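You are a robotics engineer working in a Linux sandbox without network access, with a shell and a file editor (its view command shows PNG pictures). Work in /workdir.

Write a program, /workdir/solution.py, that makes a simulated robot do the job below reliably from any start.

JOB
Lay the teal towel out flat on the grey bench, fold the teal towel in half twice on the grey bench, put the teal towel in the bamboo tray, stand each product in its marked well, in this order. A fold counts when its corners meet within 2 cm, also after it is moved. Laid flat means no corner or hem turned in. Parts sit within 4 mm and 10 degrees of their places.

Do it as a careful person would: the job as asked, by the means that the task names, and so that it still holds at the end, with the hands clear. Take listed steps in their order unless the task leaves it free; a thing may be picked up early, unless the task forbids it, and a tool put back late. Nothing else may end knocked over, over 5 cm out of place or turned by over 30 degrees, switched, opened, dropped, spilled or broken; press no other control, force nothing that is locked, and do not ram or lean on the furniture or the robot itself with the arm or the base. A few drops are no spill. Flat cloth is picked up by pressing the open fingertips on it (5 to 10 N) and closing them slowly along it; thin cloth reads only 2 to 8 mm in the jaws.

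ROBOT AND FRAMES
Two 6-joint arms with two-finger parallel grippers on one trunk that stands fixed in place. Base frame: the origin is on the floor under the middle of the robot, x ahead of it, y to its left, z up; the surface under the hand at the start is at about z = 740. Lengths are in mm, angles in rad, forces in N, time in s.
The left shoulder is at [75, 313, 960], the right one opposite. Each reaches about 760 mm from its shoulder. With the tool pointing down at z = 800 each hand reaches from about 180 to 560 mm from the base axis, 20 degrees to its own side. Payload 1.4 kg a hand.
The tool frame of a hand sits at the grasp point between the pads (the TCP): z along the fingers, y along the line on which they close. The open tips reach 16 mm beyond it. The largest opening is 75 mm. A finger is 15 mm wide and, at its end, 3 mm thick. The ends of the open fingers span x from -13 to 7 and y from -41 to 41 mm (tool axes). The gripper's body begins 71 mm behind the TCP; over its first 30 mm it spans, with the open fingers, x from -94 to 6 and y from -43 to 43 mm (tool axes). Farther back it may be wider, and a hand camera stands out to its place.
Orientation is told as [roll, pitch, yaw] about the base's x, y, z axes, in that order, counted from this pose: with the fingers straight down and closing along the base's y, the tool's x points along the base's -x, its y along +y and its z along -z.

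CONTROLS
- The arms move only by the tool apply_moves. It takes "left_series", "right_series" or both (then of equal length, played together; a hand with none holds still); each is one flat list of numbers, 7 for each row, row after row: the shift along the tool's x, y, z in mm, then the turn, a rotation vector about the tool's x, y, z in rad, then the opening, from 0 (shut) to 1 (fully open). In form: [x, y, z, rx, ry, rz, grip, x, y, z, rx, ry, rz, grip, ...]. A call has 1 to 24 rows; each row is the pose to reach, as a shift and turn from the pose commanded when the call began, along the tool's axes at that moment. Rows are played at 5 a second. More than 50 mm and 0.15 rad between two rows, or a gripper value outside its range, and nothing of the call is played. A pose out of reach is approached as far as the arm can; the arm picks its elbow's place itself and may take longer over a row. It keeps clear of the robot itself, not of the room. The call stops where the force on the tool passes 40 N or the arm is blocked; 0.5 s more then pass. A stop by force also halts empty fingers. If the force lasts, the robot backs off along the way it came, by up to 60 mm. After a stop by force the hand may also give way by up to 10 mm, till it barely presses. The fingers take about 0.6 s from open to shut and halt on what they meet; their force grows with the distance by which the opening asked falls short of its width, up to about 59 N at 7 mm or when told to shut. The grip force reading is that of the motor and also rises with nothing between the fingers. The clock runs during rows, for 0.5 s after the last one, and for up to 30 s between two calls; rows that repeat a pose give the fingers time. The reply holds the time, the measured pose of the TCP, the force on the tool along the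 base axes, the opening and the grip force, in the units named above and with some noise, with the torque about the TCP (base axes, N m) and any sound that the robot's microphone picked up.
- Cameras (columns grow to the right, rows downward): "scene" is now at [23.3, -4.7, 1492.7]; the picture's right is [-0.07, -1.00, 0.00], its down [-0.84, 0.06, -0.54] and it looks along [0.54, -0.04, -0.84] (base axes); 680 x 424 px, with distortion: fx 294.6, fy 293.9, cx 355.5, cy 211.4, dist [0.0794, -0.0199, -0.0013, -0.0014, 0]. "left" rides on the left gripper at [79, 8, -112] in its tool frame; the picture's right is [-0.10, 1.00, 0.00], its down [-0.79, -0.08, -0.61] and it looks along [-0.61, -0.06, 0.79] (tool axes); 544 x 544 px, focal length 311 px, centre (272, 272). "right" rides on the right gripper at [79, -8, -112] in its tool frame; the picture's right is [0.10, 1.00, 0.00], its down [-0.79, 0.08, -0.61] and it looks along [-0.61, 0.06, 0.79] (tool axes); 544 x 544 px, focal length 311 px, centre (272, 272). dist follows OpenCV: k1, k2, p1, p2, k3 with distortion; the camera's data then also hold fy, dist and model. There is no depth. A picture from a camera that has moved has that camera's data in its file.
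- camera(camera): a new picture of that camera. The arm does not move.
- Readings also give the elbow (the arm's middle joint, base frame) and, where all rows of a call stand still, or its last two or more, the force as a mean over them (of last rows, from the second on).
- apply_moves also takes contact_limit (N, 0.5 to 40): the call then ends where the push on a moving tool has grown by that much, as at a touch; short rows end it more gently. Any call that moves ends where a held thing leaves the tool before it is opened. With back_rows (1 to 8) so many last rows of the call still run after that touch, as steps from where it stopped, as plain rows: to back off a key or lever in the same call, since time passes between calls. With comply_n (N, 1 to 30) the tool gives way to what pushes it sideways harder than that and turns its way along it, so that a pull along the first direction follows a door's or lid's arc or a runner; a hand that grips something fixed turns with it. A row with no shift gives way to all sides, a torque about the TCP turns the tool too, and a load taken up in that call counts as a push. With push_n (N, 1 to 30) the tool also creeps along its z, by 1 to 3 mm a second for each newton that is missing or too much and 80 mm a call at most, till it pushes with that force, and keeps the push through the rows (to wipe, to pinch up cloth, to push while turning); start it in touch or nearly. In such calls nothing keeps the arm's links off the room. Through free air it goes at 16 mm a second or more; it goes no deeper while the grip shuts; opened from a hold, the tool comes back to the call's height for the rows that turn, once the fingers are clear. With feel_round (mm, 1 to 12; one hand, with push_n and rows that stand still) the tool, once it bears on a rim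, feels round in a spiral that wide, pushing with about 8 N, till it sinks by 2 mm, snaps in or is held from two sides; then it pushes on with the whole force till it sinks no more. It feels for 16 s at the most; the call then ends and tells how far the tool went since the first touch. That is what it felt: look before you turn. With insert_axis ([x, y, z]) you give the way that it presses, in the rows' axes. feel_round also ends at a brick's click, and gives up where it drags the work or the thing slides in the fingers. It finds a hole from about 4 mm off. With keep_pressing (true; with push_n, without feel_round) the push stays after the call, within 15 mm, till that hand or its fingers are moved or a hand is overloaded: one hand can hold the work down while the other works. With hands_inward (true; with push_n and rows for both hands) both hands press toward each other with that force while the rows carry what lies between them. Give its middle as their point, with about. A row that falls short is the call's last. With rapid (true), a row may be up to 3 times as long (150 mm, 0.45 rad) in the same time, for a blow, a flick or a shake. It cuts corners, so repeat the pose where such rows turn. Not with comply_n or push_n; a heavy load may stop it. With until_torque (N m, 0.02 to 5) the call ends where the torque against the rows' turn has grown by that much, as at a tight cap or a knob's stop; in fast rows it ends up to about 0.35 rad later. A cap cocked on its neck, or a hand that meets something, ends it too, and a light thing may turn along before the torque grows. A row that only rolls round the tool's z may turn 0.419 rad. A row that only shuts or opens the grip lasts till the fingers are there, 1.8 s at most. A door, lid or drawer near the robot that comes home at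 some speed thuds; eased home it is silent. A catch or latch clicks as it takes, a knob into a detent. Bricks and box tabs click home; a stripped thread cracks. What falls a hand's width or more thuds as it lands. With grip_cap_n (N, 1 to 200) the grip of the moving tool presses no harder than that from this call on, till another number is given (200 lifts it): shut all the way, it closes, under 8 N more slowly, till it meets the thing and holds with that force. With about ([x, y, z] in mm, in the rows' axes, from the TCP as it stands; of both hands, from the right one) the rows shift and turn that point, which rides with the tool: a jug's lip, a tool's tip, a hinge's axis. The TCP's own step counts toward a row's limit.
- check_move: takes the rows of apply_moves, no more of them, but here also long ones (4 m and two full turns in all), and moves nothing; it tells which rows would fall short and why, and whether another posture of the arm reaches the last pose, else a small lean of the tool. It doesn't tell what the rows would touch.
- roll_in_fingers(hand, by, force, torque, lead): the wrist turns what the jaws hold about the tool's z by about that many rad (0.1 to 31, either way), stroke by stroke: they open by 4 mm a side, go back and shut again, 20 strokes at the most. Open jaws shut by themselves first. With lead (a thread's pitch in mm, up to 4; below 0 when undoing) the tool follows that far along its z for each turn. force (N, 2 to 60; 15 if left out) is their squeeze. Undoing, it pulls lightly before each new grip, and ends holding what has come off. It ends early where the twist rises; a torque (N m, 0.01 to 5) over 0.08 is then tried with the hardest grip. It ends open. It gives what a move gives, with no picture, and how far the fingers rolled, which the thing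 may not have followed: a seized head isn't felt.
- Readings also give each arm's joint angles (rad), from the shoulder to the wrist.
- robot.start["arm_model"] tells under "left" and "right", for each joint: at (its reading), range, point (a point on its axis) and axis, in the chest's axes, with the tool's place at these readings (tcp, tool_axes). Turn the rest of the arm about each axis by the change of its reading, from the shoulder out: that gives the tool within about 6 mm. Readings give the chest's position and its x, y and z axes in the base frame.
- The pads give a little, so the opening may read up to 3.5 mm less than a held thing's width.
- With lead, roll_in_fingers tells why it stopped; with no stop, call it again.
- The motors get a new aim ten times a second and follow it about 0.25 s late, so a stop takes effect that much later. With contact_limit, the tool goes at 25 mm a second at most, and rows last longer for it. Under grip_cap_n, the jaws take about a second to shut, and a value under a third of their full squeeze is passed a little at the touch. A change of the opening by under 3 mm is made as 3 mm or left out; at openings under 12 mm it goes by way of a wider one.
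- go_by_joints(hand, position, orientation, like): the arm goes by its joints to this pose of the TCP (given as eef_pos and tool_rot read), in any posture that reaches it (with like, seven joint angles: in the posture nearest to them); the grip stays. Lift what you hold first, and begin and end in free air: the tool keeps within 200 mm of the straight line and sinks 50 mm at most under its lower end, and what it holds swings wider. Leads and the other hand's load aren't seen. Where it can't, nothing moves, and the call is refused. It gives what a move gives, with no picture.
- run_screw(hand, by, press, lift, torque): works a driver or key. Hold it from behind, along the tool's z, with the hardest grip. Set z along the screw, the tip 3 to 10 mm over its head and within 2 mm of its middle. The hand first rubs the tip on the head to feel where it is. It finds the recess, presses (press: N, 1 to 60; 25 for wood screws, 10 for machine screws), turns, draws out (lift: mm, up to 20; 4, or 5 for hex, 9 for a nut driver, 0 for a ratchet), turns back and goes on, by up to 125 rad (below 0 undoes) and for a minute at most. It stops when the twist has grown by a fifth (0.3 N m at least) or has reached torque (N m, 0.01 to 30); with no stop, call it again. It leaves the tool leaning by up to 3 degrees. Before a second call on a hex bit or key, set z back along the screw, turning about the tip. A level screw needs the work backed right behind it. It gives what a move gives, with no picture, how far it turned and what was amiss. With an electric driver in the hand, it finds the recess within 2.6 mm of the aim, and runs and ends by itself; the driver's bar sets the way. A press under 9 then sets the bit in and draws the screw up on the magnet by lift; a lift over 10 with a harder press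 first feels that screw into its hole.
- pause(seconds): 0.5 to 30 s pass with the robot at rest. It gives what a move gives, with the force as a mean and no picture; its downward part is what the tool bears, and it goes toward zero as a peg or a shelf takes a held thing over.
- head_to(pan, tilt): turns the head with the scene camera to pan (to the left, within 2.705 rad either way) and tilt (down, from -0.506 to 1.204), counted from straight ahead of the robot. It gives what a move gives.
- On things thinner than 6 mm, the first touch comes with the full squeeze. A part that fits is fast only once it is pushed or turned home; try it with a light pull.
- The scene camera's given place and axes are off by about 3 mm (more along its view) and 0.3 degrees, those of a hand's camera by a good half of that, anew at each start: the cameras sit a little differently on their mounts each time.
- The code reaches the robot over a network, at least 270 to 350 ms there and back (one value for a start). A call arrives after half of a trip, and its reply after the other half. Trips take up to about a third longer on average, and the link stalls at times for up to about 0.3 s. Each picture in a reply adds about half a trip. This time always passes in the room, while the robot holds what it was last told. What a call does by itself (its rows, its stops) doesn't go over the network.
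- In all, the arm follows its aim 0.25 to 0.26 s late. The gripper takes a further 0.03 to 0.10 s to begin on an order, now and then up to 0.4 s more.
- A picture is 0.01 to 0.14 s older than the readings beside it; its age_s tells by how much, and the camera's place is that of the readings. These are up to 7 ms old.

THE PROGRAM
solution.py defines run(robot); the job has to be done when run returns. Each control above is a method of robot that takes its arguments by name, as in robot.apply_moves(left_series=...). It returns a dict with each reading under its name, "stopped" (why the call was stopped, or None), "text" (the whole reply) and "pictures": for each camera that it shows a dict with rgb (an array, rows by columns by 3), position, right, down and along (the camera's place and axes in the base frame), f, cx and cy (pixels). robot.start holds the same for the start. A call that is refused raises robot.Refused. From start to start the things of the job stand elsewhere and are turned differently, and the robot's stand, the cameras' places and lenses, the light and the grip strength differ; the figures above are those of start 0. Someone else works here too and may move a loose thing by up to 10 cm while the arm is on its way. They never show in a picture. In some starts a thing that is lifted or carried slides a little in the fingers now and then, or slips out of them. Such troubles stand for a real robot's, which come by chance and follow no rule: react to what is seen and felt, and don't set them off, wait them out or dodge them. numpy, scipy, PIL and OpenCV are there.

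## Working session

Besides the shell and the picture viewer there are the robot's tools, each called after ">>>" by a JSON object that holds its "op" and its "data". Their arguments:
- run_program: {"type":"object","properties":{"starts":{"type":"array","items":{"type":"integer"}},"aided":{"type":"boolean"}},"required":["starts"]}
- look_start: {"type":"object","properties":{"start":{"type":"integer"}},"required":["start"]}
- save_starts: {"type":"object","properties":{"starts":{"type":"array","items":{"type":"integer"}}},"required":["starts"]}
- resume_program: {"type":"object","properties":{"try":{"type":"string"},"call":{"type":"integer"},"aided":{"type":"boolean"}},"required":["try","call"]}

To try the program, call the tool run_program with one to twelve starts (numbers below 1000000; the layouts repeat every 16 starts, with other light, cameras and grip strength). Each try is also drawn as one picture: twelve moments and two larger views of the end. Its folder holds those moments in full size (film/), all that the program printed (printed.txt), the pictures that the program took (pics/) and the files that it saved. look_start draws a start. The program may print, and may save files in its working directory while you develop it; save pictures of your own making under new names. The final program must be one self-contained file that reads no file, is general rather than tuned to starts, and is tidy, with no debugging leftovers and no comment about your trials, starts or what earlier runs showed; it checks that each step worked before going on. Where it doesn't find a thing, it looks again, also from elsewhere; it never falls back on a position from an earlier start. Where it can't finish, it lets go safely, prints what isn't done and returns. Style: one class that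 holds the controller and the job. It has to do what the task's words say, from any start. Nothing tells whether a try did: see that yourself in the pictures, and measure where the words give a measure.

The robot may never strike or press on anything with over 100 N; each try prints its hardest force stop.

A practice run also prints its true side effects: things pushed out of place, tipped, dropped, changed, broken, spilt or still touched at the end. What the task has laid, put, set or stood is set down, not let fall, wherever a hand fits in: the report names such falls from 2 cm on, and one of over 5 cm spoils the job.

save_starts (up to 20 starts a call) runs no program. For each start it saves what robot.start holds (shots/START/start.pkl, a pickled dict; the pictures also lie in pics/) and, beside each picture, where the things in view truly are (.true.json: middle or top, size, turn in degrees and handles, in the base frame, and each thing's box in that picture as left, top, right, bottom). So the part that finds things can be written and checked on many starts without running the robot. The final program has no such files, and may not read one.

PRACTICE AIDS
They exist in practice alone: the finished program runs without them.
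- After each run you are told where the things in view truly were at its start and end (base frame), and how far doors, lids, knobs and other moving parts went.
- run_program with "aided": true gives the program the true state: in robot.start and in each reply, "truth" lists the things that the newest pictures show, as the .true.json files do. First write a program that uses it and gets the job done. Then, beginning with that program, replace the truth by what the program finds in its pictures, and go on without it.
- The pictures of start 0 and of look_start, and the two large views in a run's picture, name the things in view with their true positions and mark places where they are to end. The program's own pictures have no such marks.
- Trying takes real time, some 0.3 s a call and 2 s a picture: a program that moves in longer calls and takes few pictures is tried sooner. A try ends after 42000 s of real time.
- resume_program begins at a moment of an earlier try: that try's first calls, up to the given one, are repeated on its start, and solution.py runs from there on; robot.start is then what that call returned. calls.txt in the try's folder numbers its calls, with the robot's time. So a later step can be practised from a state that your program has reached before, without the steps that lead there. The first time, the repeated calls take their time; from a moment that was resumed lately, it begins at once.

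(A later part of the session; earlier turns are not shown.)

View /workdir/tmp/a.png

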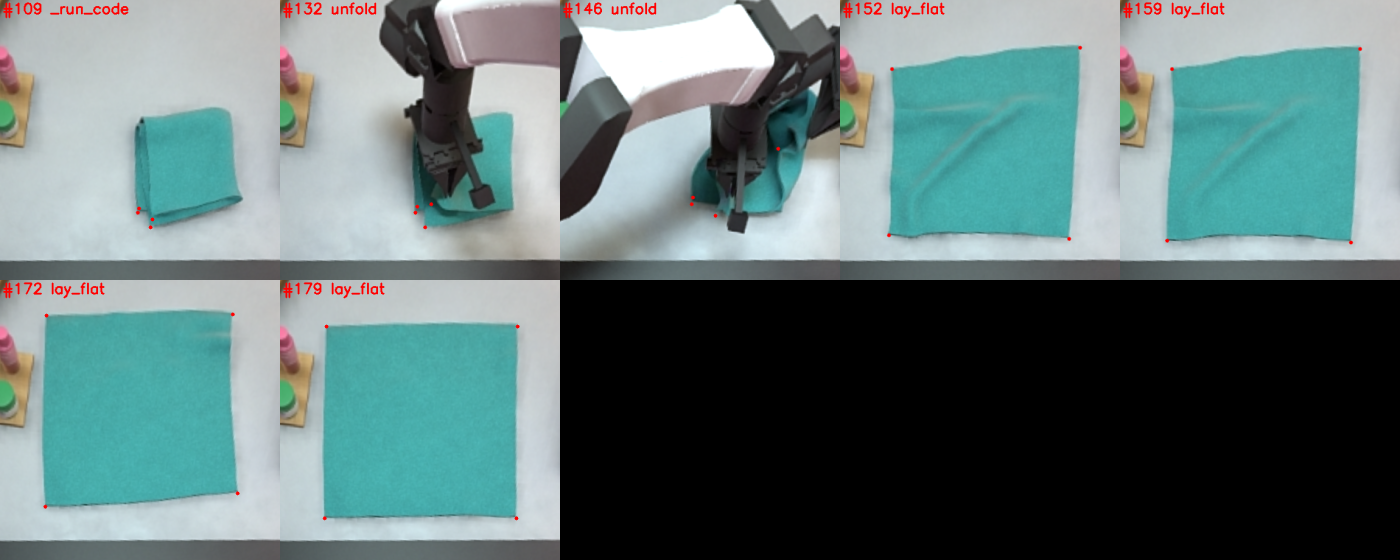

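```bash
cd /workdir; ls; ls src dev; wc -l src/*; cat src/a_head.py
```

```text
dev
pics
runs
shots
solution.py
src
src_bak_0155
src_bak_060
src_bak_061
src_bak_63
src_bak_64
src_bak_67
src_bak_69
src_bak_71
src_bak_76
src_bak_77
src_bak_83
start0
tmp
dev:
base.py
base2.py
build.py
cache_held.py
caddy.py
clear.py
dbg.py
e1.py
e2.py
e3.py
e4.py
e5.py
e6.py
e7.py
ends.py
f1tab.py
final.py
flog.sh
geo.py
grid.py
hands.py
held.py
heldeval.py
hooks.py
ins.py
kin.py
lay.py
mont.py
off.py
peeks.py
pfind.py
pplan.py
rolls.py
seq.py
showheld.py
showlook.py
showsight.py
sighteval.py
tabs.py
top.py
track.py
trackstat.py
v1.py
v2.py
v3.py
v4.py
v5.py
v6.py
wlog.py
x1.py
x10.py
x11.py
x12.py
x13.py
x14.py
x15.py
x16.py
x17.py
x18.py
x19.py
x2.py
x20.py
x21.py
x22.py
x23.py
x24.py
x25.py
x26.py
x27.py
x28.py
x29.py
x3.py
x4.py
x5.py
x6.py
x7.py
x8.py
x9.py
zoom.py

src:
a_head.py
b_arm.py
c_see.py
d_towel.py
d_wares.py
e_cloth.py
f_wares.py
g_place.py
h_job.py
   324 src/a_head.py
   168 src/b_arm.py
   288 src/c_see.py
   102 src/d_towel.py
   136 src/d_wares.py
   455 src/e_cloth.py
    63 src/f_wares.py
   225 src/g_place.py
   120 src/h_job.py
  1881 total
"""Lay the towel flat, fold it twice, put it in the tray and stand the products in the caddy.

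Lengths are in mm and angles in degrees, unless a name or comment says otherwise. A pose is a pair
(position, rotation matrix) in the base frame. The job thinks in true poses: the arms' joint offsets
are measured with the cameras first, and every command and reading is corrected for them.
"""
from contextlib import suppress
from functools import cache
from itertools import permutations, product

import cv2
import numpy as np
from scipy.ndimage import gaussian_filter1d, minimum_filter1d
from scipy.spatial.transform import Rotation

HANDS = ("left", "right")
SIDE = {"left": 1, "right": -1}
UP = np.array([0.0, 0.0, 1.0])
TOOL_DOWN = np.diag([-1.0, 1.0, -1.0])
TIP = 16.0          # the fingertips reach this far beyond the TCP
OPEN = 75.0
BENCH = 740.0
CLOTH = 745.0       # the top of one layer of towel
SAFE = 912.0        # from this height a hand and what it holds pass over the tallest product
DECK = (155, 865)   # the robot's own deck ends at this x and this z
NEAREST = 243.0     # the least x at which the fingers can pinch
TOWEL = 315.0
TRAY_FLOOR = 745.0
CADDY_TOP = 760.0
WELL_FLOOR = 747.0
WOOD = np.array([0.80, 0.56, 0.31])  # colours are relative to the bench's grey

# Balls (x, y, z, radius) in the tool frame that cover the camera, the wrist and the gripper's body.
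BALLS = np.array([[92, 0, -115, 20], [-44, 0, -166, 42], [-44, 0, -110, 42],
                  [-5, 28, -80, 18], [-5, -28, -80, 18], [-85, 28, -80, 18], [-85, -28, -80, 18]])

# By the number of layers: where a corner is pinched (along and across), the opening, the fingers' roll, how much
# that grows as they close, their least tilt, and the least gap that shows all the layers to be in the jaws.
PINCHES = {1: (19, 16, 42, 5, 0, 0, 0), 2: (13, 21, 54, 10, 20, 35, 3.2), 4: (6, 76, 48, 18, 20, 0, 5.3)}
# By the number of layers and the hand: how far short of the near corner the hand lets go, how far inwards, and how
# far the arm is to yield as it presses the flap down. The first fold is laid a little askew, as the outer layer
# loses that much on its longer way round the second.
FOLDS = {1: {"right": (34, -13, -5), "left": (36, 11, -5)}, 2: {"right": (24, 2, 4), "left": (23, -17, 8)}}
NEAT = 19.5         # corners that look no farther apart than this meet within 2 cm
ATTEMPTS = 12

SPINS = range(-180, 180, 20)  # the grasps that are considered for a product
TILTS = (0, 10, 20, 30, 35, 40, 45, 50, 55, 60)
ANY_TILTS = range(-130, 131, 10)
TIGHT = -10         # the least clearance of a grasp that is tried
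NUDGES = ((0, 0), (-1.2, 0), (1.5, 0), (0, 0), (-3, 0), (3, 0), (0, 1.5), (0, -1.5))  # ahead and aside, try by try
GRIP = 30           # N
# The hand camera's views of things near the left arm and far from it: distance, yaw, tilt and roll.
NEAR_VIEWS = [(260, 70, 20, 0), (260, 0, 20, 0), (260, -70, 20, 0)]
FAR_VIEWS = [(280, -60, 20, 30), (340, 0, 35, 0), (280, 60, 20, -30)]

# Each product's radius and height, the radius of its cap and the cap's colour.
SHAPES = {
    "cleanser": (16, 88, 11.2, (1.15, 1.10, 1.05)),
    "toner": (14, 80, 9.8, (1.15, 0.60, 0.80)),
    "serum": (12, 66, 8.4, (1.00, 0.48, 0.16)),
    "mask": (21, 42, 20.7, (0.42, 0.90, 0.58)),
    "cream": (18, 40, 17.7, (0.60, 0.38, 0.80)),
    "eye gel": (9.5, 56, 6.6, (0.33, 0.53, 0.85)),
}

# Each product's well in the caddy's frame (x, y, radius) and the colour of the well's label.
WELLS = {
    "cleanser": (-64, 38.3, 17.2, (1.12, 1.06, 1.00)),
    "toner": (0, 38.3, 15.2, (0.95, 0.42, 0.52)),
    "serum": (64, 38.3, 13.2, (0.95, 0.40, 0.12)),
    "mask": (-64, -23.9, 22.2, (0.35, 0.75, 0.45)),
    "cream": (0, -23.9, 19.2, (0.60, 0.37, 0.72)),
    "eye gel": (64, -23.9, 10.7, (0.30, 0.45, 0.75)),
}


# ------------------------------------------------------------------ geometry

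def heading(angle):
    return np.array([np.cos(np.radians(angle)), np.sin(np.radians(angle)), 0.0])


def bearing(v):
    return np.degrees(np.arctan2(v[1], v[0]))


def unit(v):
    return v / np.maximum(np.linalg.norm(v, axis=-1, keepdims=True), 1e-9)


def at_height(p, z):
    return np.array([p[0], p[1], z], float)


def turn(vector):
    return Rotation.from_rotvec(vector).as_matrix()


def rotvec(R):
    return Rotation.from_matrix(R).as_rotvec()


def halfway(R, S):
    return turn(rotvec(S @ R.T) / 2) @ R


def swing(a, b):
    """The least rotation that takes the direction a to b."""
    return turn(unit(np.cross(a, b)) * np.arccos(np.clip(unit(a) @ unit(b), -1, 1)))


def wrapped(angle):
    return (angle + 180) % 360 - 180


def squared(angle):
    """The angle from the nearest of the base's axes."""
    return (angle + 45) % 90 - 45


def facing(yaw=0.0, tilt=0.0, roll=0.0):
    """A tool orientation. With a positive tilt the fingers point towards yaw, away from the camera."""
    return Rotation.from_euler("ZYX", [yaw, -tilt, roll], degrees=True).as_matrix() @ TOOL_DOWN


def leaning(R, towards, angle):
    """R with the fingers swung by angle towards a bearing."""
    return turn(np.radians(angle) * heading(towards - 90)) @ R


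def by_tips(p, R):
    """The pose that puts the middle of the fingertips at p."""
    return np.asarray(p, float) - TIP * R[:, 2], R


def in_base(tool, held):
    """A product's pose in the base frame, from the tool's pose and its own in the tool's frame."""
    p, R = tool
    return np.r_[p + R @ held[:3], R @ held[3:]]


def in_tool(tool, pose):
    p, R = tool
    return np.r_[(pose[:3] - p) @ R, pose[3:] @ R]


def arm_base(hand):
    return np.array([60.0, 300.0 * SIDE[hand], 960.0])


def arm_joints(hand, p, R):
    """A point on each joint's axis, the axes, the share of each of the arm's ten errors (six offsets and
    four gains) in each joint's angle, and the angle that is left to the nearest joint limit."""
    base = arm_base(hand)
    wrist = p - 166.5 * R[:, 2] - 44.3 * R[:, 0]
    out = heading(bearing(wrist - base))
    across = np.cross(UP, out)
    pitch = np.arctan2(R[:, 2] @ out, R[2, 2]) % (2 * np.pi)
    link = out * np.sin(pitch) + UP * np.cos(pitch)
    shoulder, knuckle = base + 20 * out, wrist - 73.8 * link
    span = knuckle - shoulder
    bend = np.arccos(np.clip((span @ span - 264 ** 2 - 252.2 ** 2) / (2 * 264 * 252.2), -1, 1))
    lift = np.arctan2(span @ out, span[2]) - np.arctan2(252.2 * np.sin(bend), 264 + 252.2 * np.cos(bend))
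    elbow = shoulder + 264 * (out * np.sin(lift) + UP * np.cos(lift))
    normal = np.cross(across, link)
    roll = np.arctan2(R[:, 0] @ np.cross(R[:, 2], normal), R[:, 0] @ normal)
    spare = min(1.536 - abs(pitch - lift - bend - 0.24), 2.06 - abs(roll), 2.8 - bend,
                (510 - np.linalg.norm(span)) / 150)
    gains = np.eye(6, 4) * [np.arctan2(out[1], out[0]), lift - 0.6, bend - 1.5, pitch - lift - bend - 0.8]
    return (np.array([base, shoulder, elbow, knuckle, wrist, wrist]),
            np.array([UP, across, across, across, -normal, R[:, 2]]), np.c_[np.eye(6), gains], np.degrees(spare))


def wrist_balls(hand, p, R):
    """Balls (x, y, z, radius) that cover the hand, the wrist and its motors."""
    pivots, axes, _, _ = arm_joints(hand, p, R)
    return np.r_[np.c_[BALLS[:, :3] @ R.T + p, BALLS[:, 3]],
                 [[*(pivots[4] + 72 * axes[4]), 40], [*pivots[3], 45], [*(0.7 * pivots[3] + 0.3 * pivots[2]), 40]]]


def hand_balls(opening):
    """Balls (x, y, z, radius) in the tool frame that cover the hand closely; the fingers' ends come first."""
    fingers = [(x, side * (opening / 2 + y), z, 2) for z, thick, back in
               ((15, 2, -7), (0, 6, -22), (-16, 11, -40), (-32, 17, -59), (-50, 25, -80), (-70, 25, -80))
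               for side in (-1, 1) for x in (5, back / 2, back) for y in (1, thick)]
    body = [(x, y, z, 12) for x in (-6, -44, -82) for y in (-31, -10, 10, 31) for z in (-83, -105)]
    return np.r_[fingers, body, [(x, 0, -108, 12) for x in (15, 35, 55)], BALLS[:3]]


def project(view, points):
    """Pixels of points; points behind the camera land far outside the picture."""
    x, y, z = np.moveaxis((np.asarray(points, float) - view["eye"]) @ view["axes"], -1, 0)
    x, y = (np.where(z > 10, v / np.maximum(z, 10), 9).clip(-2, 2) for v in (x, y))
    k1, k2, p1, p2 = view["dist"][:4]
    r = x * x + y * y
    s = 1 + k1 * r + k2 * r * np.minimum(r, 2.5)
    return np.stack([x * s + 2 * p1 * x * y + p2 * (r + 2 * x * x),
                     y * s + 2 * p2 * x * y + p1 * (r + 2 * y * y)], -1) * view["focal"] + view["centre"]


def locate(view, pixels, z):
    """The points at height z that show at these pixels."""
    aim = (np.asarray(pixels, float) - view["centre"]) / view["focal"]
    ray = aim.copy()
    for _ in range(8):
        points = view["eye"] + 100 * np.concatenate([ray, np.ones_like(ray[..., :1])], -1) @ view["axes"].T
        ray += aim - (project(view, points) - view["centre"]) / view["focal"]
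    rays = points - view["eye"]
    return view["eye"] + rays * ((z - view["eye"][2]) / np.minimum(rays[..., 2], -1e-6))[..., None]


def sample(image, pixels, outside=0):
    """Image values at an array of pixels with two leading dimensions."""
    return cv2.remap(image, pixels.astype("f4"), None, cv2.INTER_LINEAR, borderValue=(outside,) * 3)


def relative(pose, points):
    """Points of the base frame in a thing's own frame."""
    return placed((0, 0, -pose[2]), points - at_height(pose, 0))


def ground(x0, x1, y0, y1, z, step):
    """A level grid of points: its columns run along x and its rows along y."""
    x, y = np.meshgrid(np.arange(x0, x1, step), np.arange(y0, y1, step))
    return np.dstack([x, y, np.full(x.shape, z)]).astype(float)


def placed(pose, points):
    """Points of a thing's own frame in the base frame; its pose is (x, y, yaw)."""
    return np.asarray(points, float) @ turn(np.radians(pose[2]) * UP).T + at_height(pose, 0)


# ------------------------------------------------------------------ edge models
# An edge model is a list of (candidates, normal, contrast, coarse). Of the candidate points the one that lies
# outermost in a picture makes the edge; contrast weighs the colour step that is met going along the normal.

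def box_edges(half, profile, contrast, spacing, margin, coarse=True, centre=(0, 0), sides=(0, 90, 180, 270)):
    edges = []
    for angle in sides:
        normal, along = heading(angle), heading(angle + 90)
        reach, length = abs(normal[:2] @ half), abs(along[:2] @ half) - margin
        for t in np.linspace(-length, length, max(3, int(2 * length / spacing))):
            points = [at_height(centre, z) + (reach + out) * normal + t * along for out, z in profile]
            edges.append(((points * 3)[:3], normal, contrast, coarse))
    return edges


def caddy_edges():
    edges = box_edges((100, 65), [(0, BENCH), (0, CADDY_TOP)], (-0.6, 0, 1), 8, 6)
    for x, y, radius, colour in WELLS.values():
        for normal in map(heading, range(0, 360, 12)):
            edges.append(([(x, y, CADDY_TOP) + radius * normal] * 3, normal, (1, 0.7, 0.3), False))
        edges += box_edges((25.2, 5.8), [(0, CADDY_TOP)], unit(WOOD - colour), 6, 3, False, (x, label_row(y)))
    return edges


def label_row(well_y):
    return 13.8 if well_y > 0 else -54.9


def product_model(name):
    """A product as seen from the side, with x across, y towards the camera and z along its axis from its middle:
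    points on its edges, the edges' directions, the end face that each needs in view, and points in its cap."""
    radius, height, cap, _ = SHAPES[name]
    top = height / 2
    edges = [((side * (radius if z < top - 21 else cap), 0, z), UP, 0)
             for side in (-1, 1) for z in np.r_[np.linspace(5 - top, top - 24, 5), top - 13, top - 5]]
    for angle in range(15, 360, 30):
        edges.append((cap * heading(angle) + top * UP, heading(angle + 90), angle > 180))
    for angle in range(30, 360, 60):
        edges.append(((radius - 0.7) * heading(angle) - top * UP, heading(angle + 90), -(angle > 180)))
    inside = [(x * cap, y * cap, top + z) for x, y, z in ((0, 0.3, -2), (-0.6, 0, -4), (0.6, 0, -4), (0, 1, -8))]
    return *(np.array(column, float) for column in zip(*edges)), np.array(inside)


def product_outline(name, pose, eye):
    """Points on a product's exact outline as seen from the eye, the outline's normals there, and each point's
    part: 0 for the sides, 1 for the foot and 2 for the cap's end."""
    radius, height, cap, _ = SHAPES[name]
    axis = unit(pose[3:])
    across = unit(np.cross(eye - pose[:3], axis))
    towards = np.cross(axis, across)
    z = np.r_[3:height - 24:2, height - 11:height - 1:2][:, None]
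    r = np.where(z < height - 24, radius, cap)
    sine = (r / ((eye - pose[:3]) @ towards)).clip(0, 1)
    normals = [sine * towards + side * np.sqrt(1 - sine ** 2) * across for side in (-1, 1)]
    points = [pose[:3] + (z - height / 2) * axis + r * normal for normal in normals]
    angles = np.radians(np.arange(4, 360, 8))[:, None]
    out = np.cos(angles) * across + np.sin(angles) * towards
    for end, r, rounding in ((-axis, radius, 2.0), (axis, cap, 0.8)):
        rim = pose[:3] + (height / 2 - rounding) * end + (r - rounding) * out
        outermost = ((eye - rim) * out).sum(1) * ((eye - rim) @ end) < 0
        normal = unit(np.cross(np.cross(axis, out), eye - rim))
        normal *= np.sign((normal * (out + end)).sum(1, keepdims=True))
        points.append((rim + rounding * normal)[outermost])
        normals.append(normal[outermost])
    return np.concatenate(points), np.concatenate(normals), np.repeat([0, 0, 1, 2], list(map(len, points)))


def underside(name, poses):
    """The height of a product's lowest point."""
    x, y, z = unit(poses[..., 3:]).T
    return poses[..., 2] - SHAPES[name][1] / 2 * abs(z) - SHAPES[name][0] * np.hypot(x, y)


def righted(pose):
    """A product's pose, made upright if it nearly is."""
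    return np.r_[pose[:3], UP] if pose[5] > 0.99 else pose


def chroma(rgb):
    log = np.log(np.asarray(rgb, "f4") + 0.06)
    return log - log.mean(-1, keepdims=True)


EDGES = {name: [np.array(column) for column in zip(*edges)] for name, edges in {
    "bench": box_edges((425, 596), [(0, BENCH)], (-0.3, -0.3, -0.3), 12, 15),
    "tray": box_edges((120, 120), [(0, BENCH), (0, BENCH + 20), (-2, BENCH + 22)], (-0.6, 0, 1), 8, 16),
    "caddy": caddy_edges(),
}.items()}
FURNITURE = list(EDGES)
SMOOTHING = {hand: leaning(leaning(facing(-60 * side), -90 * side, 10), 0, -8) for hand, side in SIDE.items()}
```

```bash
cd /workdir; cat src/h_job.py; cat dev/build.py; cat dev/final.py
```

```text
    # -------------------------------------------------------------- the job

    def folded(self, view, layers):
        """The towel's corners, if its outline is that of a towel that lies in so many layers; else None."""
        quad, sides, area = self.towel_quad(view, layers)
        self.robot.tw(layers, quad, sides, area)
        wanted, slack = ((152, 152, 305, 305), 32) if layers == 2 else ((153,) * 4, 42)
        return quad if 0.88 < area * layers < 1.16 and abs(np.sort(sides) - wanted).max() < slack else None

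    def corner_gap(self, quad, index, layers, floor=BENCH):
        """Look straight down on a corner of the folded towel, and tell how far apart its layers' corners lie."""
        quad = quad * (1, 1, 0) + (floor + 5 + 3 * layers) * UP
        out = bearing(quad[index] - arm_base("right"))
        poses = [self.viewpoint("right", quad[index], 180, yaw - out, -10) for yaw in (0, -45, 90, 45, -90)]
        self.travel({"right": max(poses, key=lambda pose: min(self.room("right", *pose), 6))}, opening=OPEN)
        spread = self.corner_spread(self.look("right"), quad, index)
        # A flap that overhangs hides the lowest corner, but it makes the stack longer.
        hidden = 2 * np.linalg.norm(quad[index] - quad[index - 1]) - spread - (TOWEL - 23) if layers == 4 else 0
        self.robot.gap(index, quad[0, 2], spread * (1 - 0.04 * layers), hidden)
        return max(spread * (1 - 0.04 * layers), hidden)  # the layers' thickness makes them look farther apart

    def fold_twice(self, quad, limit):
        """Fold the flat towel, turn the strip so that it points ahead, and fold it again, while all goes well."""
        self.fold(quad, 1)
        view = self.overlook()
        strip, wooden = self.folded(view, 2), self.wooden(view)
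        if strip is None:
            return
        if self.corner_gap(strip, 3, 2) > limit + 10 or self.corner_gap(strip, 0, 2) > limit + 2:
            return self.unfold(strip, 2)
        goal = np.array([354, self.lane - 55, strip[0, 2]])
        pivot = max((goal + (5, y, 0) for y in range(68, 35, -4)),  # where the strip has room to turn
                    key=lambda point: np.linalg.norm(wooden - point, axis=1).min(initial=188))
        for tries in range(5):
            ahead = strip[1] + strip[2] - strip[0] - strip[3]
            crosswise = np.linalg.norm(ahead) < 1.5 * TOWEL
            angle = -bearing(ahead) - 90 * crosswise
            if abs(angle) > 8 + 3 * tries or np.linalg.norm(strip.mean(0) - goal) > 20 + 3 * tries:
                self.slide(strip.mean(0) + UP, goal, angle, pivot if crosswise else None)
            else:
                self.fold(strip, 2)
            strip = self.folded(self.overlook(), 2)
            if strip is None:
                return

    def tidy(self, limit):
        """Stroke the twice folded towel if its loose corners need it, and open it again if they don't meet then.
        Tells whether they do."""
        for enough in (15, np.inf):
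            stack = self.folded(self.overlook(), 4)
            if stack is None:
                return False
            gap = self.corner_gap(stack, 3, 4)
            if not enough < gap < 45:
                break
            self.stroke_stack(stack)
        if gap > limit:
            self.unfold(stack, 4)
        return gap <= limit

    def stow(self):
        """Turn the stack's second crease to the tray, and put the stack in. Gives how far apart its corners lie
        there, infinitely far if it didn't get there."""
        loose = 135  # the bearing of the loose corners from the stack's middle
        slides = 0
        for _ in range(7):
            stack = self.folded(self.survey(["tray"]), 4)
            if stack is None:
                break
            stack = np.roll(stack, 2 - (stack @ heading(loose)).argmax(), 0)
            middle, (x, y, yaw) = at_height(stack.mean(0), BENCH + 17), self.things["tray"]
            if abs(relative(self.things["tray"], stack)[:, :2]).max() < 122:
                return self.corner_gap(stack, 2, 4, TRAY_FLOOR)
            if abs(middle[1] - self.lane) > 130:
                break
            beside = x - (self.lane - y) * np.tan(np.radians(squared(yaw)))
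            goal = np.array([np.clip(beside, 330, 430), self.lane, middle[2]])
            loose = 45 + 0.7 * squared(yaw)
            angle = wrapped(loose - 45 - bearing(stack[1] + stack[2] - stack[0] - stack[3]))
            if abs(angle) > 10 + 3 * slides or np.linalg.norm(middle - goal) > 25 + 6 * slides:
                slides += 1
                self.slide(middle, goal, angle)
            else:
                self.put_in_tray(stack)
        return np.inf

    def do_towel(self):
        """Lay the towel flat, fold it twice and put it in the tray; where that goes wrong, open it and begin anew.
        Tells whether its corners meet."""
        for limit in [NEAT] * (ATTEMPTS - 2) + [2 * NEAT] * 2:
            self.lane = self.find_lane(self.survey(["tray"]))
            self.fold_twice(self.lay_flat(), limit)
            gap = self.stow() if self.tidy(limit) else np.inf
            if gap <= limit:
                return gap <= NEAT
            self.robot.again()
        raise Unfinished("the towel isn't folded and in the tray")

    def stop_safely(self):
        """Set down what the hands hold, and take them away."""
        if self.taken_at is not None:
            self.set_down(self.taken_at)
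        self.lay_down([{hand: (at_height(self.tips(hand), CLOTH + 10), self.aim(hand)[1])
                        for hand in HANDS if self.holds(hand)}])

    def run(self):
        left_to_do = ["fold the towel and put it in the tray", "stand the products in their wells"]
        try:
            self.calibrate()
            neat = self.do_towel()
            left_to_do[:1] = [] if neat else ["make the towel's corners meet within 2 cm"]
            self.stand_products()
            left_to_do.pop()
            self.park()
        except (Unfinished, self.robot.Refused) as trouble:
            print("Stopped:", trouble)
            with suppress(self.robot.Refused):
                self.stop_safely()
        print("Not done: " + "; ".join(left_to_do) if left_to_do else "Done.")
"build.py EXPERIMENT [RUNPREFIX MARK] -> solution.py"
import sys,glob,pickle
src=''.join(open(f).read() for f in sorted(glob.glob('/workdir/src/*.py')))
if len(sys.argv)>1:
    S=[]
    for pre,mark in zip(sys.argv[2::2],sys.argv[3::2]):
        for d in sorted(glob.glob(f'/workdir/runs/{pre}*')):
            try: st=pickle.load(open(d+'/states.pkl','rb')).get(mark)
            except Exception: continue
            if st:
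                calls={int(l.split()[0]):l for l in open(d+'/calls.txt') if l[0].isdigit()}; n=st[0]
                while 'camera' in calls.get(n,''): n-=1
                S.append((n,st[1],d.split('/')[-1])); print(d.split('/')[-1],n,end='; ')
    src+=f'\nSTATES={S!r}\n'+open('/workdir/dev/dbg.py').read()+open('/workdir/dev/hooks.py').read()+open(f'/workdir/dev/{sys.argv[1]}.py').read()
compile(src,'s','exec'); open('/workdir/solution.py','w').write(src)
"final.py [OUT] -> the program without the debugging calls"
import glob,re,sys
src=''.join(open(f).read() for f in sorted(glob.glob('/workdir/src/*.py')))
src=''.join(l for l in src.splitlines(True) if not re.search(r'self\.robot\.(p|note|found|done|tw|gap|again|held|hung|top)\(',l))
src=src.rstrip('\n')+'\n\n\ndef run(robot):\n    Job(robot).run()\n'
compile(src,'s','exec'); open(sys.argv[1] if len(sys.argv)>1 else '/workdir/solution.py','w').write(src)
print(len(src.splitlines()),'lines; long:',[i+1 for i,l in enumerate(src.splitlines()) if len(l)>120])
```

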